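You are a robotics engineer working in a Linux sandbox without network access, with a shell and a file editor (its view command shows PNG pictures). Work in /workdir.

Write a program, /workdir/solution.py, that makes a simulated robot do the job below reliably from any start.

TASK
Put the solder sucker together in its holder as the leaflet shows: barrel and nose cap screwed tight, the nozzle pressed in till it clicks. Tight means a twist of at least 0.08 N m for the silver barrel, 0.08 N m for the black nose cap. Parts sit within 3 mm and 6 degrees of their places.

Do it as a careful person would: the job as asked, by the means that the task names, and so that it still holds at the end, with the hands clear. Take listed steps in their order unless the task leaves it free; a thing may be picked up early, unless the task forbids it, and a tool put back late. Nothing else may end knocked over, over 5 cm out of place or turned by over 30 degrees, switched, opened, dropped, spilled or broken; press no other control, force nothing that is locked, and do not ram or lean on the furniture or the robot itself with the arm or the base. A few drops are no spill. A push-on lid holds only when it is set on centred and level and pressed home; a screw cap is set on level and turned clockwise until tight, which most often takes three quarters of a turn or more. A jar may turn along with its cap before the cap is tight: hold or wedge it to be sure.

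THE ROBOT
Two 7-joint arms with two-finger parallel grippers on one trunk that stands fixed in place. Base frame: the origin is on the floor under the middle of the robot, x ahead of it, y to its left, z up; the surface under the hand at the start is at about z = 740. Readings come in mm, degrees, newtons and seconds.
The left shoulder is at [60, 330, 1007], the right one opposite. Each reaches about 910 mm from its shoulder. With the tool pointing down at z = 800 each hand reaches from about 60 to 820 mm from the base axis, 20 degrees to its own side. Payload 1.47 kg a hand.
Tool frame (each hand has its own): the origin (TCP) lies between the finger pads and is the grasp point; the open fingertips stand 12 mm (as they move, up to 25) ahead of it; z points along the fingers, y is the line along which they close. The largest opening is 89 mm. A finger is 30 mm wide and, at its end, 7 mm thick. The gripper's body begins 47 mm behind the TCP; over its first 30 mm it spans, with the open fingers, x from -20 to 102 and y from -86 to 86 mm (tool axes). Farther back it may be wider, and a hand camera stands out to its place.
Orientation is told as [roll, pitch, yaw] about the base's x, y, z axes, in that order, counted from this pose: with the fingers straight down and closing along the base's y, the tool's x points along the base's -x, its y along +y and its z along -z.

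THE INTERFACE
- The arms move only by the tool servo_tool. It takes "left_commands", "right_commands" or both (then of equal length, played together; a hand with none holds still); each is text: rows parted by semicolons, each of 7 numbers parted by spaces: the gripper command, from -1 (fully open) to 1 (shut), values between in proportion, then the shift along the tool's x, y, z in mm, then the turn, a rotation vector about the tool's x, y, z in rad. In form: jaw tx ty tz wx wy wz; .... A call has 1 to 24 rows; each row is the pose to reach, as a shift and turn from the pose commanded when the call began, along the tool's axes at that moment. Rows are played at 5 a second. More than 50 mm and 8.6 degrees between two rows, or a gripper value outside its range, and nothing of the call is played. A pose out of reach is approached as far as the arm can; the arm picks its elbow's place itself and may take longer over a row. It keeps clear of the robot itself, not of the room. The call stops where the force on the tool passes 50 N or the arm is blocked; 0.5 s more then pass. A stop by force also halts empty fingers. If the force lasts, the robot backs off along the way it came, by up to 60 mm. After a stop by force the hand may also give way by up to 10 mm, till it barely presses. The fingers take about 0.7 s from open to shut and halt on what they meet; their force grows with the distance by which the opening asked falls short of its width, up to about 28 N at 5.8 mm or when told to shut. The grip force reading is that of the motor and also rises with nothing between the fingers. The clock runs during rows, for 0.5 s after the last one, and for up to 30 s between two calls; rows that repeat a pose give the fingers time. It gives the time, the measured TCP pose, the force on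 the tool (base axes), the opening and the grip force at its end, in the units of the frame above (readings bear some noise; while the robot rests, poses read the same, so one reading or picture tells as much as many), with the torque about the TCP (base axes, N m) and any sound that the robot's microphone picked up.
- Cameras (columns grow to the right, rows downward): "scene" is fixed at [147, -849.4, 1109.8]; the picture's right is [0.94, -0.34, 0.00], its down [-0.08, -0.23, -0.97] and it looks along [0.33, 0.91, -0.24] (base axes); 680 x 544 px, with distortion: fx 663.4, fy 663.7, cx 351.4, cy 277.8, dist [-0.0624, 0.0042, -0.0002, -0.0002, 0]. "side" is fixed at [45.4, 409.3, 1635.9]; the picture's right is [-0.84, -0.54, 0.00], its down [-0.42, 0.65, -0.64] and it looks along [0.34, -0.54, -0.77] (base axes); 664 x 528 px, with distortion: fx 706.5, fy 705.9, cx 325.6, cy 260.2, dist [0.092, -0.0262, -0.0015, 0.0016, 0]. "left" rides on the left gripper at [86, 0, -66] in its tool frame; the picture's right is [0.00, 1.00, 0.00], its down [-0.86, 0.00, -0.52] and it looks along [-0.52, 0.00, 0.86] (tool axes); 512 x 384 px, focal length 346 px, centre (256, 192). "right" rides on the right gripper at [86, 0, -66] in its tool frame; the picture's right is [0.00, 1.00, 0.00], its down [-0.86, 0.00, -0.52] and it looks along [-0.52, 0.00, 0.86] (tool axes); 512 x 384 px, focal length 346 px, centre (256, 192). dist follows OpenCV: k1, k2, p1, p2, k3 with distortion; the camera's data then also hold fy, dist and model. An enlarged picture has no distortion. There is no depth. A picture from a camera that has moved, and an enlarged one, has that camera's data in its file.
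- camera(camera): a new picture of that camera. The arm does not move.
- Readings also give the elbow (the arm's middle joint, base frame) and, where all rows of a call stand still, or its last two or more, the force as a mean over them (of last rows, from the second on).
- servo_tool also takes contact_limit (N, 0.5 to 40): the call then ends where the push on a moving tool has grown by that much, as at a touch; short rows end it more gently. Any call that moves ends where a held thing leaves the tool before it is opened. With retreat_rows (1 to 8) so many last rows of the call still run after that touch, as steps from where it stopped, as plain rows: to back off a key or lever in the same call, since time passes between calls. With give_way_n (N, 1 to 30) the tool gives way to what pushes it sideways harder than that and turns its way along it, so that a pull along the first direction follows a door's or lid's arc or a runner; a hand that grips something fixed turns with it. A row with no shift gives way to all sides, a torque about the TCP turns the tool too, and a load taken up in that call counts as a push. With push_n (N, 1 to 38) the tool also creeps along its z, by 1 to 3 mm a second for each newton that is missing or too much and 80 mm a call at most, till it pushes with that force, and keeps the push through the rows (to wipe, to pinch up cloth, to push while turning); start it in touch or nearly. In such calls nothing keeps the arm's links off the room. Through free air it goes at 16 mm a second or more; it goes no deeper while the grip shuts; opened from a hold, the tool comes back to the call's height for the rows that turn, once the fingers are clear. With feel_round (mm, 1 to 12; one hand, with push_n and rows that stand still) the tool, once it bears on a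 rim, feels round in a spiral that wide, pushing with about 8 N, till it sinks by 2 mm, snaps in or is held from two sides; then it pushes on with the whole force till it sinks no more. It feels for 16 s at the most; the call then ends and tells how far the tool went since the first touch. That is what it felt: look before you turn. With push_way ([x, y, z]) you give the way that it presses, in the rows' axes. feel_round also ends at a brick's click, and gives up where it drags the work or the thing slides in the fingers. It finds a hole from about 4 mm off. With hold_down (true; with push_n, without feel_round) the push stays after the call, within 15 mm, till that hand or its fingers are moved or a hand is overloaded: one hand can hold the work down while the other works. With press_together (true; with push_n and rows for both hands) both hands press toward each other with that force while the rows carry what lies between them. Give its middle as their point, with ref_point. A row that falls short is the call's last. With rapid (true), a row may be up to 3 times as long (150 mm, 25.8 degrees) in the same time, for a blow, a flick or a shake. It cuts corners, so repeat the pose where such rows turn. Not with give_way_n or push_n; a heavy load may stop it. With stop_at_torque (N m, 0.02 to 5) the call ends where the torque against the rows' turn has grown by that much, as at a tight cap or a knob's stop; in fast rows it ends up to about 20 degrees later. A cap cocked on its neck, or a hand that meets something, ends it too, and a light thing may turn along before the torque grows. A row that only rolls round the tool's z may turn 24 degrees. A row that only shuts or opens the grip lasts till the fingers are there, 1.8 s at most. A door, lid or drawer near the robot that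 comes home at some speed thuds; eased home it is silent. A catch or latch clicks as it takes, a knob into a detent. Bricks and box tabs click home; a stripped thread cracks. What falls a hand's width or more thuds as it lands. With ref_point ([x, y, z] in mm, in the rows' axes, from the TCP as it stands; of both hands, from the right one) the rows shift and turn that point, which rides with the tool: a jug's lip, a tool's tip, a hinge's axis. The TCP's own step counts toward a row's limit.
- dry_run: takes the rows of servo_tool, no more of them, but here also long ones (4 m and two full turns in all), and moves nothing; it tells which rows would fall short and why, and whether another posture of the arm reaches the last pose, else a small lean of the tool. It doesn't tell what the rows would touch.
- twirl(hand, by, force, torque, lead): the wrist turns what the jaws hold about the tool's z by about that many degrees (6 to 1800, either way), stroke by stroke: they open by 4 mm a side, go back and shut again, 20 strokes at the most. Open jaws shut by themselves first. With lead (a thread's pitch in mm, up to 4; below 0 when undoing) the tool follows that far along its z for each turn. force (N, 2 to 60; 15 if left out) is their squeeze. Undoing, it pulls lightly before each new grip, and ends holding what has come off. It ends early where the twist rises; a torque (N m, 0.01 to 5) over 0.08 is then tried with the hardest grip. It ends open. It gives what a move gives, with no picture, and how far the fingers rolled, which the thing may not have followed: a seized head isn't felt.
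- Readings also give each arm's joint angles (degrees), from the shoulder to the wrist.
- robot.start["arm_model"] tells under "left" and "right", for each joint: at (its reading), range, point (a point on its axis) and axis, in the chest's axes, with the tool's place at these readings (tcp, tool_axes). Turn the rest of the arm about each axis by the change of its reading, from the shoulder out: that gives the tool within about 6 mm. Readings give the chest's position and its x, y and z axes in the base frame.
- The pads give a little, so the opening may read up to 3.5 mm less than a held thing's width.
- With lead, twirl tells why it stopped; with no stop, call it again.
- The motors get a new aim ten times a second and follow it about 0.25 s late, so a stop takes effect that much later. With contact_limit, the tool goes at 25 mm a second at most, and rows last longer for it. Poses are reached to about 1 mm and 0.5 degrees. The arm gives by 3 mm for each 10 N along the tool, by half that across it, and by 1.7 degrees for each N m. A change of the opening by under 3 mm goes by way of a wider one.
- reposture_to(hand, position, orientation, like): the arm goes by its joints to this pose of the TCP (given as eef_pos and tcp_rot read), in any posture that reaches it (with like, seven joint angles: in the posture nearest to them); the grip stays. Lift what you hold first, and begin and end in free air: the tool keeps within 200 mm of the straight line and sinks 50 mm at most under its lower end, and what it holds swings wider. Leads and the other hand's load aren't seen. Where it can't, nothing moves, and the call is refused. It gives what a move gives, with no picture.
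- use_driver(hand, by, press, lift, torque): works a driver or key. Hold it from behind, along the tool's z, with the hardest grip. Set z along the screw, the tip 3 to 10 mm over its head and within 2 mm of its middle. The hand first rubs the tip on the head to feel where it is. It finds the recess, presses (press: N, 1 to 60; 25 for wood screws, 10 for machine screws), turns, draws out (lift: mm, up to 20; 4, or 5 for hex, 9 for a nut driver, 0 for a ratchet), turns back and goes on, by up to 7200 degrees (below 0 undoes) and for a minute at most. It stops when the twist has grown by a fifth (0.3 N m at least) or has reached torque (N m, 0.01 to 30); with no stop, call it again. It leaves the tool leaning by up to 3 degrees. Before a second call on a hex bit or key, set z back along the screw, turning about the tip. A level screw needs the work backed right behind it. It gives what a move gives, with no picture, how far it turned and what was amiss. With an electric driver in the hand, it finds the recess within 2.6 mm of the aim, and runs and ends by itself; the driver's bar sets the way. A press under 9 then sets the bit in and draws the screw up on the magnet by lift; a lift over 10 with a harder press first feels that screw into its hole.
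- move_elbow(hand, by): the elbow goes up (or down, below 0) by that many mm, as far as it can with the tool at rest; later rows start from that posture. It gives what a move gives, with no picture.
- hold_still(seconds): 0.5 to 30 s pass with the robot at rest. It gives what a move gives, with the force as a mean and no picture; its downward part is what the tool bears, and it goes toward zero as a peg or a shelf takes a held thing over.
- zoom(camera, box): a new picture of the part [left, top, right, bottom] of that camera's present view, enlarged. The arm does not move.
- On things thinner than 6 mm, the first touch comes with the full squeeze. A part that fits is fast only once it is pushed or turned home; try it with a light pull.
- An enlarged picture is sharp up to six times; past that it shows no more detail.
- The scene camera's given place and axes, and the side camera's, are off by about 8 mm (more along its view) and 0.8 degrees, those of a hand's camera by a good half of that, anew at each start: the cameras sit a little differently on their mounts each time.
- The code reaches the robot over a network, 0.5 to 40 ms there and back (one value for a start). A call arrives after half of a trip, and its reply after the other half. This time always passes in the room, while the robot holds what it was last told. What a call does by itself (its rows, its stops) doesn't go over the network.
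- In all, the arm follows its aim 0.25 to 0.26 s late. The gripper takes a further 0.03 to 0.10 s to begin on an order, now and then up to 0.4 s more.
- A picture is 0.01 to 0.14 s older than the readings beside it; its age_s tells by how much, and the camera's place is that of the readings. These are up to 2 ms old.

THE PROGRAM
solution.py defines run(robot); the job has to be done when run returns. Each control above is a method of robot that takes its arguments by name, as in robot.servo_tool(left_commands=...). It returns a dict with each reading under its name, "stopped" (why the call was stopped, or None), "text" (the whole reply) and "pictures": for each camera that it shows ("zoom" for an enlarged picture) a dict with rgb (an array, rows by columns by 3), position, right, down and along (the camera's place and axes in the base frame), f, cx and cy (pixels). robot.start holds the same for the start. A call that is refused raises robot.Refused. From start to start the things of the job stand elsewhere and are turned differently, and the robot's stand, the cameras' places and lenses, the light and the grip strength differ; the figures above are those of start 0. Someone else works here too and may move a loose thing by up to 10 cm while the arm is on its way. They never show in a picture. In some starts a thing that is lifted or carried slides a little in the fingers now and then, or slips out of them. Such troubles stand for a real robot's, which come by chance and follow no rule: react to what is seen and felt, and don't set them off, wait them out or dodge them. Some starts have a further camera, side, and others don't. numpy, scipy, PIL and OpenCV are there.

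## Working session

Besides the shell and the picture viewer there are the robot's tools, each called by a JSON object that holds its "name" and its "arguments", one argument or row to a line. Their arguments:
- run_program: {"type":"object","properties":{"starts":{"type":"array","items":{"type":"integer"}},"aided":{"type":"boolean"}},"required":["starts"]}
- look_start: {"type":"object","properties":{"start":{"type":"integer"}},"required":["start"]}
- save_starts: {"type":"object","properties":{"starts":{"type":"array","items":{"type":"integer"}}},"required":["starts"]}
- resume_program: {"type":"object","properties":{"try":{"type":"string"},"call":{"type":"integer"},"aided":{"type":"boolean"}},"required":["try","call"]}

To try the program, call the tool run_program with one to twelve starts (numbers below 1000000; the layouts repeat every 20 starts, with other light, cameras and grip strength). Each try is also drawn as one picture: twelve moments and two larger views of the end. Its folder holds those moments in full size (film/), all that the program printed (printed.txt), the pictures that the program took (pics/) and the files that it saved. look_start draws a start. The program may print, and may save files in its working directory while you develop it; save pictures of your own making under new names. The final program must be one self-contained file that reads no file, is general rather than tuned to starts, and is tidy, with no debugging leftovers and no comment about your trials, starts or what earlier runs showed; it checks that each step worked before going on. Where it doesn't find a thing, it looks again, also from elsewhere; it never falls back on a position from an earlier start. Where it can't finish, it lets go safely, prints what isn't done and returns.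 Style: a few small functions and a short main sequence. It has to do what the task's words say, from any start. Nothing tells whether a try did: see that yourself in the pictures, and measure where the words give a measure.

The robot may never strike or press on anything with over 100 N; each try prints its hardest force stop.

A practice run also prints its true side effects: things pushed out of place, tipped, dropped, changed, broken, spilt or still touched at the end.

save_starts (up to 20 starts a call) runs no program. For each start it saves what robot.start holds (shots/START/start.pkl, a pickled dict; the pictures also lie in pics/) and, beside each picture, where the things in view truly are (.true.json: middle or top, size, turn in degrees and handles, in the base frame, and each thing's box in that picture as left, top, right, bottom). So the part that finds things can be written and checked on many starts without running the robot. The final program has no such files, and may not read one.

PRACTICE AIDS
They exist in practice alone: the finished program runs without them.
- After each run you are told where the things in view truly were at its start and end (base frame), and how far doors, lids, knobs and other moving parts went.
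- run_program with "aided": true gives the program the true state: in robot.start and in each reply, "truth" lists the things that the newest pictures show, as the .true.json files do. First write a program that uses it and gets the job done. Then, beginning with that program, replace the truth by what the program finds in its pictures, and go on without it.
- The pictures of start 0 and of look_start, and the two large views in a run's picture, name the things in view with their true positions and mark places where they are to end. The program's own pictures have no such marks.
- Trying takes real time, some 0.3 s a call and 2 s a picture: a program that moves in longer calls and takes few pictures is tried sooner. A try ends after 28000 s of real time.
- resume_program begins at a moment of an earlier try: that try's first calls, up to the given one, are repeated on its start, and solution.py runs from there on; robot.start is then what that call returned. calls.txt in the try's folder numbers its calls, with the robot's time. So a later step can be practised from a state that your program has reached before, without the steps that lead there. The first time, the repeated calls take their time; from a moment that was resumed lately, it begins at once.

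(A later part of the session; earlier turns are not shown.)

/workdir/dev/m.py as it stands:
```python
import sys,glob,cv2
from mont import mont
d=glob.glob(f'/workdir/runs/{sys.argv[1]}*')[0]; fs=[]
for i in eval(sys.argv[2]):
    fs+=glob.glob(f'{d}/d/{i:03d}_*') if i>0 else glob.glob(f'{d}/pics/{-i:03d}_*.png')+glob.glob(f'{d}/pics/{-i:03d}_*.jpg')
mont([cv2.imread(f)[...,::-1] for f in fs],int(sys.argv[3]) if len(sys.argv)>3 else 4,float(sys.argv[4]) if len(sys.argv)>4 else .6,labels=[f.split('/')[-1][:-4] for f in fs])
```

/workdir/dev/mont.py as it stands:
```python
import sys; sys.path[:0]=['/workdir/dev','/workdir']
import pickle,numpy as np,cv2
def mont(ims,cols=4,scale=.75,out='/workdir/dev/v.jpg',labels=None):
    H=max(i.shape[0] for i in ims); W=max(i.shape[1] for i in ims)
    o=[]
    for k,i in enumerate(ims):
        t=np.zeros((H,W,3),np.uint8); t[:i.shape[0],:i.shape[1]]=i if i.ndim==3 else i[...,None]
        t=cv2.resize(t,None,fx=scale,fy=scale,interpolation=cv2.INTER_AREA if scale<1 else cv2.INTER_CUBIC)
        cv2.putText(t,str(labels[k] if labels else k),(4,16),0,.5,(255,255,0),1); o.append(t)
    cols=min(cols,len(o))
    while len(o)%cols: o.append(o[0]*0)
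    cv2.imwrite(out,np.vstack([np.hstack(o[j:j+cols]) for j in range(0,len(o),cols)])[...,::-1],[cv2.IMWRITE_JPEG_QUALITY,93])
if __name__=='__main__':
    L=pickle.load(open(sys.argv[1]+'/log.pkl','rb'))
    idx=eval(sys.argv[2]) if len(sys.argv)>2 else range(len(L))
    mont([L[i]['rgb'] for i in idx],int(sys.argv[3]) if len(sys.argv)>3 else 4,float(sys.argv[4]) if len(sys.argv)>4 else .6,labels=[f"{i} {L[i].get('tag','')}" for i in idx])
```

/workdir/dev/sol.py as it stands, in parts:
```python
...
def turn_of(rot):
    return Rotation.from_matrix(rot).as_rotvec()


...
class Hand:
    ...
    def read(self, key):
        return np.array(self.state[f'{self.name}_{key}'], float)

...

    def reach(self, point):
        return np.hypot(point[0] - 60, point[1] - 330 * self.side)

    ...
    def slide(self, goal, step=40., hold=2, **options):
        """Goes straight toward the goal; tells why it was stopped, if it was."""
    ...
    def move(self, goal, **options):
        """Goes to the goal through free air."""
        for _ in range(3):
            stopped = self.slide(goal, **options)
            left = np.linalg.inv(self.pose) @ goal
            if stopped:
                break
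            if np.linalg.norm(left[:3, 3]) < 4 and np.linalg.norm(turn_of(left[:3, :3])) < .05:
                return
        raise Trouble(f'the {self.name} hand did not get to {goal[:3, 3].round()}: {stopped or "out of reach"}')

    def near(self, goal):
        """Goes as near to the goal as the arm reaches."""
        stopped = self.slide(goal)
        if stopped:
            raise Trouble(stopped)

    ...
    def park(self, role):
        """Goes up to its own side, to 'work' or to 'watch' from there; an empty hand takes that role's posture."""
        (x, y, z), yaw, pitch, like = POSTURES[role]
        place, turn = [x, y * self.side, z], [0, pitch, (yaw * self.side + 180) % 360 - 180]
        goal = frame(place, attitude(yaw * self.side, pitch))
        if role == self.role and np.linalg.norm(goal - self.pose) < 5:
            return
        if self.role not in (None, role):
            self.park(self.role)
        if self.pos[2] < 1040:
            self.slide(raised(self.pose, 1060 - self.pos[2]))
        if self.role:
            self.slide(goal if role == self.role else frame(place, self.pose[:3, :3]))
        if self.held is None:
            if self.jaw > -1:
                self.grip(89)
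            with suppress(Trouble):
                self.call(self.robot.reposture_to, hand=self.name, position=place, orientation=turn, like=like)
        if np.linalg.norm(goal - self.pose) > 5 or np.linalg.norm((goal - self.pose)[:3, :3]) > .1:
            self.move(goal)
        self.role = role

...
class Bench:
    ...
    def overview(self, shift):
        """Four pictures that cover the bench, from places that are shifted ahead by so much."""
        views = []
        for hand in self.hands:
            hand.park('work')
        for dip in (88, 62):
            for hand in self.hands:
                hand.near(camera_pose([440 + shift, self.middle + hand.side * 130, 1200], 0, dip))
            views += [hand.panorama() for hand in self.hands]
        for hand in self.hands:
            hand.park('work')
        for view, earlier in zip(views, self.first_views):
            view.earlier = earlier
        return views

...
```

{"name": "run_program", "arguments": {
  "starts": [3,5,11,14],
  "aided": true
}}

```text
start 3: the program ran to its end; ended at 1925 s after 1106 calls; force stops 0; side effects: none; picture: runs/029_start3/film.png
truly, at the start (base frame, mm): blue sucker handle middle [559.0, 71.0, 789.0], turned -88.0 degrees; brass piston middle [557.0, 162.0, 783.0], turned -88.0 degrees; steel spring middle [378.0, 103.0, 760.0], turned -175.0 degrees; yellow filter middle [524.0, 150.0, 771.0], turned -110.0 degrees; silver barrel middle [493.0, 225.0, 777.0], turned 142.0 degrees; black nose cap middle [506.0, 56.0, 774.0], turned 1.0 degrees; white nozzle middle [446.0, 65.0, 774.0], turned -88.0 degrees; silver heat sink middle [495.0, -290.0, 750.0], turned -95.0 degrees; sucker parts block middle [503.0, 115.0, 753.0], turned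 -88.0 degrees; yellow taped transformer middle [375.0, -290.0, 754.0], turned -84.0 degrees; leaflet middle [807.0, -3.0, 873.0], turned -90.0 degrees; brown flat box left side middle [451.0, -376.0, 741.0], turned to 0.0 degrees (shut 90.0, open 0.0); brown flat box left back ear middle [543.0, -376.0, 741.0], turned to 0.0 degrees (shut 90.0, open 0.0); brown flat box left front ear middle [357.0, -376.0, 741.0], turned to -0.0 degrees (shut 90.0, open 0.0); brown flat box left lid wing middle [632.0, -386.0, 741.0], turned to 0.0 degrees (shut 90.0, open 0.0)
truly, at the end (base frame, mm): blue sucker handle middle [483.0, 0.0, 792.0], turned -92.0 degrees; brass piston middle [486.0, 0.0, 814.0], turned 103.0 degrees; steel spring middle [485.0, 1.0, 872.0], turned -3.0 degrees; yellow filter middle [486.0, 0.0, 897.0], turned -111.0 degrees; silver barrel middle [485.0, 0.0, 866.0], turned 141.0 degrees; black nose cap middle [485.0, 0.0, 903.0], turned -17.0 degrees; white nozzle middle [485.0, 0.0, 919.0], turned -74.0 degrees; yellow taped transformer middle [375.0, -290.0, 754.0], turned -84.0 degrees; brown flat box left side middle [451.0, -376.0, 741.0], turned to 0.0 degrees (shut 90.0, open 0.0); silver heat sink middle [495.0, -290.0, 750.0], turned -95.0 degrees; brown flat box left front ear middle [357.0, -376.0, 741.0], turned to -0.0 degrees (shut 90.0, open 0.0); brown flat box left back ear middle [543.0, -376.0, 741.0], turned to 0.0 degrees (shut 90.0, open 0.0); brown flat box middle [451.0, -490.0, 741.0], turned -90.0 degrees; brown flat box front wall middle [360.0, -490.0, 741.0], turned to -0.0 degrees (shut 90.0, open 0.0); brown flat box wall top middle [334.0, -490.0, 741.0], turned to -0.0 degrees (shut 90.0, open 0.0); brown flat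 box back wall middle [543.0, -490.0, 741.0], turned to -0.0 degrees (shut 90.0, open 0.0)
truly, parts that move: brown flat box left side turns from 90 (shut) to 0 (open) degrees: 0 at the start, 0 to 0 on the way, 0 at the end; brown flat box left back ear turns from 90 (shut) to 0 (open) degrees: 0 at the start, 0 to 0 on the way, 0 at the end; brown flat box left front ear turns from 90 (shut) to 0 (open) degrees: -0 at the start, -0 to -0 on the way, -0 at the end; brown flat box left lid wing turns from 90 (shut) to 0 (open) degrees: 0 at the start, 0 to 0 on the way, 0 at the end; brown flat box front wall turns from 90 (shut) to 0 (open) degrees: -0 at the start, -0 to -0 on the way, -0 at the end; brown flat box wall top turns from 90 (shut) to 0 (open) degrees: -0 at the start, -0 to -0 on the way, -0 at the end; brown flat box back wall turns from 90 (shut) to 0 (open) degrees: -0 at the start, -0 to -0 on the way, -0 at the end; brown flat box inner wall turns from 90 (shut) to 0 (open) degrees: 0 at the start, 0 to 0 on the way, 0 at the end
A try at the piston failed: sabotage
A try at the spring failed: sabotage
A try at the cap failed: sabotage
A try at the cap failed: the cap does not go in

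start 5: the program ran to its end; ended at 2062 s after 1061 calls; force stops 0; side effects: pu nozzle on the floor; picture: runs/029_start5/film.png
truly, at the start (base frame, mm): blue sucker handle middle [513.0, 30.0, 789.0], turned -106.0 degrees; brass piston middle [539.0, 116.0, 783.0], turned -106.0 degrees; steel spring middle [561.0, -64.0, 760.0], turned -165.0 degrees; yellow filter middle [422.0, 163.0, 771.0], turned 164.0 degrees; silver barrel middle [680.0, 63.0, 777.0], turned -53.0 degrees; black nose cap middle [538.0, 70.0, 774.0], turned -18.0 degrees; white nozzle middle [404.0, 59.0, 774.0], turned -106.0 degrees; sucker parts block middle [473.0, 89.0, 753.0], turned -106.0 degrees; yellow taped transformer middle [425.0, -390.0, 754.0], turned -84.0 degrees
truly, at the end (base frame, mm): blue sucker handle middle [534.0, -100.0, 792.0], turned -92.0 degrees; brass piston middle [535.0, -100.0, 814.0], turned -108.0 degrees; steel spring middle [534.0, -100.0, 872.0], turned 137.0 degrees; yellow filter middle [535.0, -100.0, 897.0], turned 164.0 degrees; silver barrel middle [535.0, -100.0, 866.0], turned -56.0 degrees; black nose cap middle [535.0, -100.0, 903.0], turned -21.0 degrees; white nozzle middle [-152.0, -198.0, 6.0], turned 6.0 degrees; yellow taped transformer middle [425.0, -390.0, 754.0], turned -84.0 degrees; silver heat sink middle [545.0, -390.0, 750.0], turned -95.0 degrees; brown flat box left front ear middle [407.0, -476.0, 741.0], turned to -0.0 degrees (shut 90.0, open 0.0); brown flat box left side middle [501.0, -476.0, 741.0], turned to 0.0 degrees (shut 90.0, open 0.0); brown flat box left back ear middle [593.0, -476.0, 741.0], turned to 0.0 degrees (shut 90.0, open 0.0); brown flat box front wall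 middle [410.0, -590.0, 741.0], turned to -0.0 degrees (shut 90.0, open 0.0); brown flat box wall top middle [384.0, -590.0, 741.0], turned to -0.0 degrees (shut 90.0, open 0.0); brown flat box inner wall middle [358.0, -590.0, 741.0], turned to 0.0 degrees (shut 90.0, open 0.0); brown flat box middle [502.0, -590.0, 741.0], turned -90.0 degrees
truly, parts that move: brown flat box left front ear turns from 90 (shut) to 0 (open) degrees: -0 at the start, -0 to -0 on the way, -0 at the end; brown flat box left side turns from 90 (shut) to 0 (open) degrees: 0 at the start, 0 to 0 on the way, 0 at the end; brown flat box left back ear turns from 90 (shut) to 0 (open) degrees: 0 at the start, 0 to 0 on the way, 0 at the end; brown flat box front wall turns from 90 (shut) to 0 (open) degrees: -0 at the start, -0 to -0 on the way, -0 at the end; brown flat box wall top turns from 90 (shut) to 0 (open) degrees: -0 at the start, -0 to -0 on the way, -0 at the end; brown flat box inner wall turns from 90 (shut) to 0 (open) degrees: 0 at the start, 0 to 0 on the way, 0 at the end; brown flat box left lid wing turns from 90 (shut) to 0 (open) degrees: 0 at the start, 0 to 0 on the way, 0 at the end; brown flat box back wall turns from 90 (shut) to 0 (open) degrees: -0 at the start, -0 to -0 on the way, -0 at the end
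A try at the spring failed: sabotage
A try at the filter failed: the right hand did not get to [ 382. -183. 1000.]: out of reach
A try at the nozzle failed: sabotage
A try at the nozzle failed: the nozzle was not found
A try at the nozzle failed: the nozzle was not found
A try at the nozzle failed: the nozzle was not found
A try at the nozzle failed: the left hand did not get to [ 430.  360. 1100.]: out of reach
A try at the nozzle failed: the left hand did not get to [ 430.  360. 1100.]: out of reach
Not put in: nozzle; the nozzle could not be put in

start 11: the program ran to its end; ended at 2028 s after 634 calls; force stops 0; side effects: none; picture: runs/029_start11/film.png
truly, at the start (base frame, mm): blue sucker handle middle [402.0, -84.0, 789.0], turned -59.0 degrees; brass piston middle [356.0, -6.0, 783.0], turned -59.0 degrees; steel spring middle [489.0, 21.0, 760.0], turned 136.0 degrees; yellow filter middle [268.0, -46.0, 771.0], turned 131.0 degrees; silver barrel middle [546.0, -229.0, 777.0], turned 93.0 degrees; black nose cap middle [289.0, -86.0, 774.0], turned -123.0 degrees; white nozzle middle [307.0, -144.0, 774.0], turned -59.0 degrees; silver heat sink middle [445.0, -490.0, 750.0], turned -95.0 degrees; brown flat box left back ear middle [493.0, -576.0, 741.0], turned to 0.0 degrees (shut 90.0, open 0.0); yellow taped transformer middle [325.0, -490.0, 754.0], turned -84.0 degrees; brown flat box left side middle [402.0, -576.0, 741.0], turned to 0.0 degrees (shut 90.0, open 0.0); brown flat box left lid wing middle [583.0, -586.0, 741.0], turned to 0.0 degrees (shut 90.0, open 0.0); sucker parts block middle [331.0, -73.0, 753.0], turned -59.0 degrees; leaflet middle [712.0, -239.0, 873.0], turned -90.0 degrees; brown flat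 box left front ear middle [307.0, -576.0, 741.0], turned to -0.0 degrees (shut 90.0, open 0.0); brown flat box back wall middle [493.0, -690.0, 741.0], turned to -0.0 degrees (shut 90.0, open 0.0)
truly, at the end (base frame, mm): blue sucker handle middle [433.0, -200.0, 792.0], turned -91.0 degrees; brass piston middle [435.0, -200.0, 814.0], turned -101.0 degrees; steel spring middle [489.0, 21.0, 760.0], turned 136.0 degrees; yellow filter middle [268.0, -46.0, 771.0], turned 131.0 degrees; silver barrel middle [435.0, -200.0, 865.0], turned -166.0 degrees; black nose cap middle [289.0, -86.0, 774.0], turned -123.0 degrees; white nozzle middle [307.0, -144.0, 774.0], turned -59.0 degrees; silver heat sink middle [445.0, -490.0, 750.0], turned -95.0 degrees; yellow taped transformer middle [325.0, -490.0, 754.0], turned -84.0 degrees; leaflet middle [714.0, -239.0, 873.0], turned -90.0 degrees; brown flat box left side middle [402.0, -576.0, 741.0], turned to 0.0 degrees (shut 90.0, open 0.0); brown flat box left back ear middle [493.0, -576.0, 741.0], turned to 0.0 degrees (shut 90.0, open 0.0); brown flat box left front ear middle [307.0, -576.0, 741.0], turned to -0.0 degrees (shut 90.0, open 0.0)
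truly, parts that move: brown flat box left back ear turns from 90 (shut) to 0 (open) degrees: 0 at the start, 0 to 0 on the way, 0 at the end; brown flat box left side turns from 90 (shut) to 0 (open) degrees: 0 at the start, 0 to 0 on the way, 0 at the end; brown flat box left lid wing turns from 90 (shut) to 0 (open) degrees: 0 at the start, 0 to 0 on the way, 0 at the end; brown flat box left front ear turns from 90 (shut) to 0 (open) degrees: -0 at the start, -0 to -0 on the way, -0 at the end; brown flat box back wall turns from 90 (shut) to 0 (open) degrees: -0 at the start, -0 to -0 on the way, -0 at the end
A try at the barrel failed: sabotage
A try at the barrel failed: the barrel does not get tight
A try at the barrel failed: the barrel does not get tight
A try at the barrel failed: the barrel does not get tight
A try at the barrel failed: the barrel does not get tight
A try at the barrel failed: the barrel does not get tight
Not put in: barrel, spring, filter, cap, nozzle; the barrel could not be put in

start 14: the program ran to its end; ended at 2090 s after 1147 calls; force stops 0; side effects: none; picture: runs/029_start14/film.png
truly, at the start (base frame, mm): blue sucker handle middle [543.0, 66.0, 789.0], turned -85.0 degrees; brass piston middle [536.0, 156.0, 783.0], turned -85.0 degrees; steel spring middle [587.0, -14.0, 760.0], turned 8.0 degrees; yellow filter middle [537.0, 120.0, 771.0], turned 21.0 degrees; silver barrel middle [339.0, 78.0, 777.0], turned -135.0 degrees; black nose cap middle [427.0, 101.0, 774.0], turned -85.0 degrees; white nozzle middle [431.0, 54.0, 774.0], turned -85.0 degrees; sucker parts block middle [484.0, 107.0, 753.0], turned -85.0 degrees; yellow taped transformer middle [375.0, -340.0, 754.0], turned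 -84.0 degrees; silver heat sink middle [495.0, -340.0, 750.0], turned -95.0 degrees
truly, at the end (base frame, mm): blue sucker handle middle [484.0, -50.0, 792.0], turned -92.0 degrees; brass piston middle [484.0, -49.0, 814.0], turned -88.0 degrees; steel spring middle [485.0, -48.0, 872.0], turned 19.0 degrees; yellow filter middle [485.0, -49.0, 897.0], turned 23.0 degrees; silver barrel middle [485.0, -50.0, 866.0], turned -137.0 degrees; black nose cap middle [485.0, -50.0, 903.0], turned -87.0 degrees; white nozzle middle [485.0, -50.0, 919.0], turned 147.0 degrees; brown flat box left front ear middle [357.0, -426.0, 741.0], turned to -0.0 degrees (shut 90.0, open 0.0); yellow taped transformer middle [375.0, -340.0, 754.0], turned -84.0 degrees; silver heat sink middle [495.0, -340.0, 750.0], turned -95.0 degrees; brown flat box inner wall middle [308.0, -540.0, 741.0], turned to 0.0 degrees (shut 90.0, open 0.0); brown flat box left lid wing middle [633.0, -436.0, 741.0], turned to 0.0 degrees (shut 90.0, open 0.0); sucker parts block middle [485.0, 107.0, 753.0], turned -85.0 degrees
truly, parts that move: brown flat box left side turns from 90 (shut) to 0 (open) degrees: 0 at the start, 0 to 0 on the way, 0 at the end; brown flat box left front ear turns from 90 (shut) to 0 (open) degrees: -0 at the start, -0 to -0 on the way, -0 at the end; brown flat box left back ear turns from 90 (shut) to 0 (open) degrees: 0 at the start, 0 to 0 on the way, 0 at the end; brown flat box back wall turns from 90 (shut) to 0 (open) degrees: -0 at the start, -0 to -0 on the way, -0 at the end; brown flat box left lid wing turns from 90 (shut) to 0 (open) degrees: 0 at the start, 0 to 0 on the way, 0 at the end; brown flat box inner wall turns from 90 (shut) to 0 (open)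 degrees: 0 at the start, 0 to 0 on the way, 0 at the end; brown flat box lid flap turns from 90 (shut) to 0 (open) degrees: 0 at the start, 0 to 0 on the way, 0 at the end; brown flat box lid turns from 90 (shut) to 0 (open) degrees: -0 at the start, -0 to -0 on the way, -0 at the end
A try at the handle failed: sabotage
A try at the nozzle failed: sabotage
A try at the nozzle failed: the fingers closed to 0.1 mm on the nozzle
A try at the nozzle failed: the fingers closed to 5.9 mm on the nozzle
A try at the nozzle failed: the nozzle was not found
A try at the nozzle failed: the nozzle was not found
```

```bash
cd /workdir; sed -n '/SABOTAGE barrel/,$p' runs/029_start11/o.txt | grep -v '^\[' | grep -v "search\|loose" | cut -c1-250 | head -12; python dev/m.py 029_start11 "[26,27,28,29,30,31]" 3 0.7; grep -n "out of reach\|REFUSED" runs/029_start5/c.txt | tail -12 | cut -c1-120; grep -B7 -A4 "REFUSED" runs/029_start5/c.txt | tail -26 | sed 's/F\[.*gap/gap/' | cut -c1-330
```

```text
  SABOTAGE barrel lay
>> A try at the barrel failed: sabotage
  note barrel 70 s
  fit barrel 0.06 foot [ 433.12 -199.55  829.03] axis [ 0.2  -0.54] yaw -0.9 | moved [-1.53  0.37  1.01] top [-1.19 -0.47  1.  ] pics [24, 25]
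  fit barrel 0.44 foot [ 569.29 -195.    749.13] axis [-27.83  50.08] yaw -62.1 | moved [-0.37  3.49  0.46] top [0.34 0.48 0.4 ] pics [26, 27, 28]
  fit barrel 0.53 foot [ 435.4  -199.48  867.56] axis [-0.93 -0.05] yaw -0.3 | moved [0.22 0.11 0.03] top [-0.4   0.13  0.03] pics [29, 30, 31]
  fit stack 0.41 foot [ 434.44 -199.55  748.05] axis [ 0.01 -0.12] yaw -0.4 | moved [-0.3   0.53  0.02] top [-0.18  0.13  0.02] pics [32, 33, 34]
#389 t771.9 twirl left n1 {'by': 1260, 'force': 20, 'torque': 0.15, 'lead': 1} -> [433.3, -199.6, 906.3] [-0.3, -1.1, -49.8] F[0.4, 0.0, 0.2] T[-0.02, -0.01, 0.02] gap 28.6 0.2 fingers rolled: 1110.0 strokes: 7
#390 t840.0 twirl left n1 {'by': 1260, 'force': 20, 'torque': 0.15, 'lead': 1} -> [433.1, -199.6, 909.5] [-0.5, -0.7, -50.3] F[0.0, 0.1, -0.3] T[0.0, 0.01, -0.02] gap 28.6 0.0 fingers rolled: 1080.0 strokes: 7
>> A try at the barrel failed: the barrel does not get tight
  note barrel 63 s
  fit barrel 0.48 foot [ 434.48 -199.85  827.54] axis [-0.14 -0.3 ] yaw 0.1 | moved [ 0.04 -0.14 -0.51] top [-0.14 -0.37 -0.51] pics [35, 36]
745:#1042 REFUSED reposture_to left [0, 0, 45] it found no way there; nothing moved
754:#1051 REFUSED reposture_to left [0, 0, 45] it found no way there; nothing moved
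#1032 t2001.2 servo_tool right n11 {} -> [425.0, 171.1, 962.6] [-0.1, 0.0, -8.6] gap 88.7 0.1  [-103.9, -34.1, 148.0, 75.4, 17.9, 75.5, -127.4]
#1034 t2004.0 servo_tool right n5 {} -> [425.8, 170.8, 1059.7] [-0.1, 0.2, -8.5] gap 88.7 0.1  [-107.6, -36.4, 145.9, 55.6, 19.6, 93.0, -126.7]
#1035 t2007.7 servo_tool right n16 {} -> [429.5, -360.6, 1099.8] [0.1, -0.2, -44.7] gap 88.7 0.0  [-120.2, 34.6, 134.2, 114.5, -24.2, 90.9, -116.3]
#1036 t2008.7 reposture_to right n1 {'position': [430, -360, 1100], 'orientation': [0, 0, -45]} -> [430.0, -359.9, 1100.2] [0.1, -0.2, -45.0] gap 88.7 0.0  [-107.5, 43.0, 129.5, 113.3, -32.1, 96.1, -107.9]
#1037 t2013.6 servo_tool right n19 {} -> [324.6, 284.3, 962.9] [0.0, 0.3, -59.8] gap 88.7 0.1  [-97.1, -48.1, 146.5, 52.7, 24.6, 84.8, -63.5]
#1039 t2016.3 servo_tool right n11 {} -> [324.1, 285.3, 962.5] [-0.1, 0.1, -0.3] gap 88.7 0.0  [-98.1, -48.5, 148.1, 51.4, 23.5, 85.3, -122.3]
#1041 t2018.5 servo_tool left n5 {} -> [429.6, 359.9, 1099.6] [0.0, -30.0, -90.1] gap 88.6 0.0  [22.3, -19.8, -37.2, 114.5, 17.4, 88.6, 75.9]
#1042 REFUSED reposture_to left [0, 0, 45] it found no way there; nothing moved
#1043 t2023.9 servo_tool left n24 {} -> [430.1, 359.9, 1099.3] [0.0, -8.7, 111.2] gap 88.6 0.2  [46.0, -23.2, -35.5, 112.4, -20.4, 91.8, -55.3]
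#1044 t2026.2 servo_tool left n12 {} -> [430.1, 359.8, 1100.0] [0.0, -1.7, 58.4] gap 88.6 0.1  [58.5, -34.0, -44.4, 115.0, -24.7, 90.3, -102.4]
#1045 t2026.9 servo_tool left n4 {} -> [430.1, 359.7, 1100.0] [0.0, -1.7, 58.5] gap 88.6 0.1  [58.5, -34.0, -44.3, 115.0, -24.6, 90.3, -102.3]
#1046 t2027.6 servo_tool left n4 {} -> [430.1, 359.7, 1100.0] [0.0, -1.7, 58.5] gap 88.6 0.0  [58.5, -34.0, -44.3, 115.0, -24.6, 90.3, -102.3]
#1047 t2033.0 servo_tool left n24 {} -> [431.0, 428.1, 1101.1] [0.0, -22.9, -142.9] gap 88.6 0.1  [26.4, 1.2, -46.7, 92.5, 7.7, 108.6, 17.7]
#1048 t2035.5 servo_tool left n10 {} -> [429.9, 450.1, 1099.8] [0.0, -29.6, -90.1] gap 88.6 0.1  [22.6, -11.0, -50.7, 104.8, 17.8, 95.9, 63.1]
#1049 t2036.2 reposture_to left n1 {'position': [430, 450, 1100], 'orientation': [0, -30, -90]} -> [429.9, 450.1, 1099.8] [0.0, -29.6, -90.1] gap 88.6 0.0  [22.6, -11.0, -50.7, 104.8, 17.8, 95.9, 63.1]
#1050 t2037.7 servo_tool left n5 {} -> [430.6, 360.1, 1101.4] [0.2, -30.1, -90.2] gap 88.6 0.0  [23.3, -20.0, -38.0, 114.2, 17.2, 88.6, 76.1]
#1051 REFUSED reposture_to left [0, 0, 45] it found no way there; nothing moved
#1052 t2043.2 servo_tool left n24 {} -> [429.9, 359.9, 1100.0] [0.1, -8.5, 106.4] gap 88.6 0.1  [48.4, -24.5, -36.9, 112.8, -21.7, 91.8, -58.8]
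#1053 t2045.5 servo_tool left n12 {} -> [430.4, 359.6, 1099.8] [0.0, -1.5, 58.5] gap 88.6 0.0  [58.8, -34.0, -44.6, 114.9, -24.6, 90.4, -102.3]
#1054 t2046.2 servo_tool left n4 {} -> [430.4, 359.6, 1099.8] [0.0, -1.5, 58.5] gap 88.6 0.1  [58.8, -34.0, -44.6, 114.9, -24.6, 90.4, -102.3]
#1055 t2046.9 servo_tool left n4 {} -> [430.4, 359.6, 1099.8] [0.0, -1.5, 58.5] gap 88.6 0.2  [58.8, -34.0, -44.6, 114.9, -24.6, 90.4, -102.3]
```

View /workdir/dev/v.jpg

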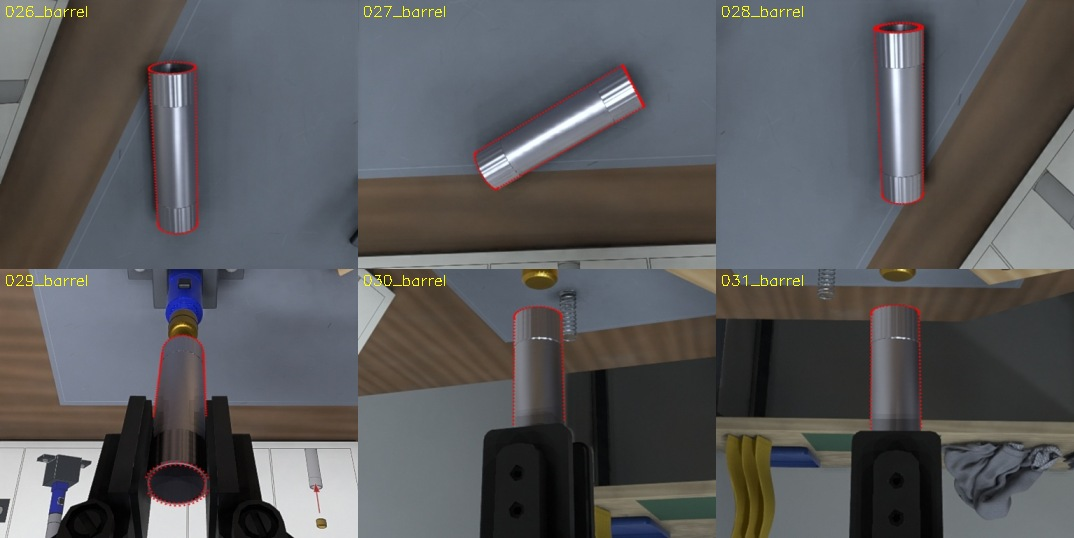

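```bash
cd /workdir; python - <<'E'
s=open('dev/sol.py').read()
def rep(old,new):
    global s
    assert s.count(old)==1,(s.count(old),old)
    s=s.replace(old,new)
rep('''        if np.linalg.norm(goal - self.pose) > 5 or np.linalg.norm((goal - self.pose)[:3, :3]) > .1:
            self.move(goal)
''','''        if not self.is_at(goal):
            self.near(goal)
''')
rep("        if role == self.role and np.linalg.norm(goal - self.pose) < 5:\n","        if role == self.role and self.is_at(goal):\n")
rep('''            stopped = self.slide(goal, **options)
            left = np.linalg.inv(self.pose) @ goal
            if stopped:
                break
            if np.linalg.norm(left[:3, 3]) < 4 and np.linalg.norm(turn_of(left[:3, :3])) < .05:
                return
''','''            stopped = self.slide(goal, **options)
            if stopped:
                break
            if self.is_at(goal):
                return
''')
rep('''    def reach(self, point):
''','''    def is_at(self, goal):
        miss = np.linalg.inv(self.pose) @ goal
        return np.linalg.norm(miss[:3, 3]) < 4 and np.linalg.norm(turn_of(miss[:3, :3])) < .05

    def reach(self, point):
''')
rep('''        views = []
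        for hand in self.hands:
            hand.park('work')
''','''        views = []
        for hand in (self.worker, self.watcher):
            hand.park('work')
''')
import re
s=re.sub(r" *print\('dbg'.*\n","",s)
open('dev/sol.py','w').write(s)
E
grep -n "dbg\|print" dev/sol.py; cp dev/wrap.py solution.py; cat solution.py; cp dev/sol.py dev/sol_v6.py; cat dev/f.py | head -30
```

```text
983:            print(f'A try at the {name} failed: {trouble}')
995:        print(f'Not put in: {", ".join(name for name in PARTS if name not in bench.done)}; {trouble}')
import sys; sys.path.insert(0,'/workdir/dev')
from hooks import run
import sys,glob,re
# compact fit summary: name score moved-top
for d in sorted(glob.glob(f'/workdir/runs/{sys.argv[1]}*'),key=lambda d:int(d.split('start')[1])):
    t=open(d+'/o.txt').read(); out=[]; last=None
    for m in re.finditer(r'fit (\w+) (\S+) foot \[(.*?)\] axis \[(.*?)\] yaw (\S+) \| moved \[(.*?)\] top \[(.*?)\]|heard: (\w+)|rolled: (\d+)|>> (.*)',t):
        if m[1]:
            top=[float(v) for v in m[7].split()]
            out.append((f'\n  {m[1]}:' if m[1] not in(last,'stack') else ' s' if m[1]=='stack' else '')+f" {m[2][1:]}({(top[0]**2+top[1]**2)**.5:.0f},{top[2]:.0f})")
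            if m[1]!='stack': last=m[1]
        else: out.append(' '+(m[8] or m[9] or '>>'+m[10][:150]))
    print(d.split('/')[-1],''.join(out).replace('\n ',' |' if len(sys.argv)<3 else '\n '))
```

{"name": "run_program", "arguments": {
  "starts": [128,129,130,131,132,133,134,135,136,137,138,139]
}}

```text
start 128: the program ran to its end; ended at 991 s after 551 calls; force stops 0; side effects: none; picture: runs/030_start128/film.png
truly, at the start (base frame, mm): blue sucker handle middle [570.0, 128.0, 789.0], turned -88.0 degrees; brass piston middle [567.0, 218.0, 783.0], turned -88.0 degrees; steel spring middle [380.0, -40.0, 760.0], turned 174.0 degrees; yellow filter middle [475.0, 221.0, 771.0], turned -24.0 degrees; silver barrel middle [529.0, 58.0, 777.0], turned -4.0 degrees; black nose cap middle [578.0, 171.0, 774.0], turned 96.0 degrees; white nozzle middle [458.0, 121.0, 774.0], turned -88.0 degrees; sucker parts block middle [514.0, 171.0, 753.0], turned -88.0 degrees; yellow taped transformer middle [325.0, -290.0, 754.0], turned -84.0 degrees; silver heat sink middle [445.0, -290.0, 750.0], turned -95.0 degrees; brown flat box left side middle [401.0, -376.0, 741.0], turned to 0.0 degrees (shut 90.0, open 0.0); brown flat box left front ear middle [307.0, -376.0, 741.0], turned to -0.0 degrees (shut 90.0, open 0.0); brown flat box left back ear middle [492.0, -376.0, 741.0], turned to 0.0 degrees (shut 90.0, open 0.0)
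truly, at the end (base frame, mm): blue sucker handle middle [434.0, 0.0, 792.0], turned -91.0 degrees; brass piston middle [435.0, 1.0, 814.0], turned -89.0 degrees; steel spring middle [435.0, 1.0, 872.0], turned 164.0 degrees; yellow filter middle [436.0, 0.0, 897.0], turned -27.0 degrees; silver barrel middle [435.0, 0.0, 866.0], turned -6.0 degrees; black nose cap middle [435.0, 0.0, 903.0], turned 94.0 degrees; white nozzle middle [435.0, 0.0, 919.0], turned -87.0 degrees; silver heat sink middle [445.0, -290.0, 750.0], turned -95.0 degrees; brown flat box left side middle [401.0, -376.0, 741.0], turned to 0.0 degrees (shut 90.0, open 0.0); brown flat box left back ear middle [492.0, -376.0, 741.0], turned to 0.0 degrees (shut 90.0, open 0.0); yellow taped transformer middle [325.0, -290.0, 754.0], turned -84.0 degrees; brown flat box left front ear middle [307.0, -376.0, 741.0], turned to -0.0 degrees (shut 90.0, open 0.0); brown flat box middle [401.0, -490.0, 741.0], turned -90.0 degrees; brown flat box back wall middle [493.0, -490.0, 741.0], turned to -0.0 degrees (shut 90.0, open 0.0); brown flat box left lid wing middle [582.0, -386.0, 741.0], turned to 0.0 degrees (shut 90.0, open 0.0); brown flat box front wall middle [310.0, -490.0, 741.0], turned to -0.0 degrees (shut 90.0, open 0.0)
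truly, parts that move: brown flat box left side turns from 90 (shut) to 0 (open) degrees: 0 at the start, 0 to 0 on the way, 0 at the end; brown flat box left front ear turns from 90 (shut) to 0 (open) degrees: -0 at the start, -0 to -0 on the way, -0 at the end; brown flat box left back ear turns from 90 (shut) to 0 (open) degrees: 0 at the start, 0 to 0 on the way, 0 at the end; brown flat box back wall turns from 90 (shut) to 0 (open) degrees: -0 at the start, -0 to -0 on the way, -0 at the end; brown flat box left lid wing turns from 90 (shut) to 0 (open) degrees: 0 at the start, 0 to 0 on the way, 0 at the end; brown flat box front wall turns from 90 (shut) to 0 (open) degrees: -0 at the start, -0 to -0 on the way, -0 at the end; brown flat box lid turns from 90 (shut) to 0 (open) degrees: -0 at the start, -0 to -0 on the way, -0 at the end; brown flat box wall top turns from 90 (shut) to 0 (open) degrees: -0 at the start, -0 to -0 on the way, -0 at the end

start 129: the program ran to its end; ended at 941 s after 521 calls; force stops 0; side effects: none; picture: runs/030_start129/film.png
truly, at the start (base frame, mm): blue sucker handle middle [418.0, 108.0, 789.0], turned -97.0 degrees; brass piston middle [429.0, 198.0, 783.0], turned -97.0 degrees; steel spring middle [496.0, -53.0, 760.0], turned -1.0 degrees; yellow filter middle [371.0, 191.0, 771.0], turned 166.0 degrees; silver barrel middle [501.0, 145.0, 777.0], turned 6.0 degrees; black nose cap middle [348.0, 123.0, 774.0], turned 110.0 degrees; white nozzle middle [306.0, 119.0, 774.0], turned -97.0 degrees; silver heat sink middle [445.0, -290.0, 750.0], turned -95.0 degrees; sucker parts block middle [369.0, 160.0, 753.0], turned -97.0 degrees; yellow taped transformer middle [325.0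, -290.0, 754.0], turned -84.0 degrees; brown flat box left side middle [401.0, -376.0, 741.0], turned to 0.0 degrees (shut 90.0, open 0.0); brown flat box left back ear middle [493.0, -376.0, 741.0], turned to 0.0 degrees (shut 90.0, open 0.0); leaflet middle [709.0, 45.0, 873.0], turned -89.0 degrees; brown flat box left front ear middle [307.0, -376.0, 741.0], turned to -0.0 degrees (shut 90.0, open 0.0); brown flat box left lid wing middle [582.0, -386.0, 741.0], turned to 0.0 degrees (shut 90.0, open 0.0); brown flat box middle [401.0, -490.0, 741.0], turned -90.0 degrees
truly, at the end (base frame, mm): blue sucker handle middle [434.0, 0.0, 792.0], turned -91.0 degrees; brass piston middle [434.0, 0.0, 814.0], turned -100.0 degrees; steel spring middle [436.0, 0.0, 872.0], turned -4.0 degrees; yellow filter middle [435.0, 0.0, 897.0], turned 168.0 degrees; silver barrel middle [435.0, 0.0, 866.0], turned 6.0 degrees; black nose cap middle [435.0, 0.0, 903.0], turned 107.0 degrees; white nozzle middle [435.0, 0.0, 919.0], turned -97.0 degrees; silver heat sink middle [445.0, -290.0, 750.0], turned -95.0 degrees; brown flat box left side middle [401.0, -376.0, 741.0], turned to 0.0 degrees (shut 90.0, open 0.0); brown flat box left back ear middle [493.0, -376.0, 741.0], turned to 0.0 degrees (shut 90.0, open 0.0); yellow taped transformer middle [325.0, -290.0, 754.0], turned -84.0 degrees; brown flat box left front ear middle [307.0, -376.0, 741.0], turned to -0.0 degrees (shut 90.0, open 0.0); brown flat box middle [401.0, -490.0, 741.0], turned -90.0 degrees; brown flat box back wall middle [493.0, -490.0, 741.0], turned to -0.0 degrees (shut 90.0, open 0.0); brown flat box left lid wing middle [582.0, -386.0, 741.0], turned to 0.0 degrees (shut 90.0, open 0.0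); brown flat box front wall middle [310.0, -490.0, 741.0], turned to -0.0 degrees (shut 90.0, open 0.0)
truly, parts that move: brown flat box left side turns from 90 (shut) to 0 (open) degrees: 0 at the start, 0 to 0 on the way, 0 at the end; brown flat box left back ear turns from 90 (shut) to 0 (open) degrees: 0 at the start, 0 to 0 on the way, 0 at the end; brown flat box left front ear turns from 90 (shut) to 0 (open) degrees: -0 at the start, -0 to -0 on the way, -0 at the end; brown flat box left lid wing turns from 90 (shut) to 0 (open) degrees: 0 at the start, 0 to 0 on the way, 0 at the end; brown flat box back wall turns from 90 (shut) to 0 (open) degrees: -0 at the start, -0 to -0 on the way, -0 at the end; brown flat box front wall turns from 90 (shut) to 0 (open) degrees: -0 at the start, -0 to -0 on the way, -0 at the end

start 130: the program ran to its end; ended at 908 s after 503 calls; force stops 0; side effects: none; picture: runs/030_start130/film.png
truly, at the start (base frame, mm): blue sucker handle middle [512.0, 17.0, 789.0], turned -108.0 degrees; brass piston middle [541.0, 103.0, 783.0], turned -108.0 degrees; steel spring middle [346.0, 87.0, 760.0], turned 62.0 degrees; yellow filter middle [458.0, 83.0, 771.0], turned 141.0 degrees; silver barrel middle [268.0, 64.0, 777.0], turned -149.0 degrees; black nose cap middle [419.0, 95.0, 774.0], turned -108.0 degrees; white nozzle middle [405.0, 50.0, 774.0], turned -108.0 degrees; leaflet middle [710.0, -149.0, 873.0], turned -89.0 degrees; sucker parts block middle [475.0, 78.0, 753.0], turned -108.0 degrees; silver heat sink middle [445.0, -390.0, 750.0], turned -95.0 degrees; yellow taped transformer middle [325.0, -390.0, 754.0], turned -84.0 degrees; brown flat box left back ear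 middle [492.0, -476.0, 741.0], turned to 0.0 degrees (shut 90.0, open 0.0); brown flat box left side middle [401.0, -476.0, 741.0], turned to 0.0 degrees (shut 90.0, open 0.0); brown flat box left lid wing middle [582.0, -486.0, 741.0], turned to 0.0 degrees (shut 90.0, open 0.0)
truly, at the end (base frame, mm): blue sucker handle middle [434.0, -100.0, 792.0], turned -92.0 degrees; brass piston middle [434.0, -100.0, 814.0], turned -109.0 degrees; steel spring middle [434.0, -99.0, 872.0], turned 61.0 degrees; yellow filter middle [434.0, -100.0, 897.0], turned 151.0 degrees; silver barrel middle [435.0, -100.0, 866.0], turned -150.0 degrees; black nose cap middle [435.0, -100.0, 903.0], turned -124.0 degrees; white nozzle middle [435.0, -100.0, 919.0], turned -108.0 degrees; silver heat sink middle [445.0, -390.0, 750.0], turned -95.0 degrees; yellow taped transformer middle [325.0, -390.0, 754.0], turned -84.0 degrees; brown flat box left side middle [401.0, -476.0, 741.0], turned to 0.0 degrees (shut 90.0, open 0.0); brown flat box left back ear middle [492.0, -476.0, 741.0], turned to 0.0 degrees (shut 90.0, open 0.0); brown flat box left front ear middle [307.0, -476.0, 741.0], turned to -0.0 degrees (shut 90.0, open 0.0); brown flat box left lid wing middle [582.0, -486.0, 741.0], turned to 0.0 degrees (shut 90.0, open 0.0); brown flat box middle [401.0, -590.0, 741.0], turned -90.0 degrees; brown flat box back wall middle [493.0, -590.0, 741.0], turned to -0.0 degrees (shut 90.0, open 0.0); leaflet middle [710.0, -149.0, 873.0], turned -89.0 degrees
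truly, parts that move: brown flat box left back ear turns from 90 (shut) to 0 (open) degrees: 0 at the start, 0 to 0 on the way, 0 at the end; brown flat box left side turns from 90 (shut) to 0 (open) degrees: 0 at the start, 0 to 0 on the way, 0 at the end; brown flat box left lid wing turns from 90 (shut) to 0 (open) degrees: 0 at the start, 0 to 0 on the way, 0 at the end; brown flat box back wall turns from 90 (shut) to 0 (open) degrees: -0 at the start, -0 to -0 on the way, -0 at the end; brown flat box front wall turns from 90 (shut) to 0 (open) degrees: -0 at the start, -0 to -0 on the way, -0 at the end; brown flat box left front ear turns from 90 (shut) to 0 (open) degrees: -0 at the start, -0 to -0 on the way, -0 at the end

start 131: the program ran to its end; ended at 1577 s after 827 calls; force stops 0; side effects: none; picture: runs/030_start131/film.png
truly, at the start (base frame, mm): blue sucker handle middle [402.0, -84.0, 789.0], turned -59.0 degrees; brass piston middle [356.0, -6.0, 783.0], turned -59.0 degrees; steel spring middle [489.0, 20.0, 760.0], turned 136.0 degrees; yellow filter middle [268.0, -46.0, 771.0], turned 131.0 degrees; silver barrel middle [546.0, -230.0, 777.0], turned 93.0 degrees; black nose cap middle [289.0, -86.0, 774.0], turned -123.0 degrees; white nozzle middle [307.0, -144.0, 774.0], turned -59.0 degrees; silver heat sink middle [445.0, -490.0, 750.0], turned -95.0 degrees; yellow taped transformer middle [325.0, -490.0, 754.0], turned -84.0 degrees; brown flat box left back ear middle [492.0, -576.0, 741.0], turned to 0.0 degrees (shut 90.0, open 0.0); brown flat box left side middle [401.0, -576.0, 741.0], turned to 0.0 degrees (shut 90.0, open 0.0); sucker parts block middle [331.0, -73.0, 753.0], turned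 -59.0 degrees; brown flat box left lid wing middle [582.0, -586.0, 741.0], turned to 0.0 degrees (shut 90.0, open 0.0); brown flat box left front ear middle [307.0, -576.0, 741.0], turned to -0.0 degrees (shut 90.0, open 0.0); leaflet middle [712.0, -239.0, 873.0], turned -90.0 degrees; brown flat box back wall middle [493.0, -690.0, 741.0], turned to -0.0 degrees (shut 90.0, open 0.0)
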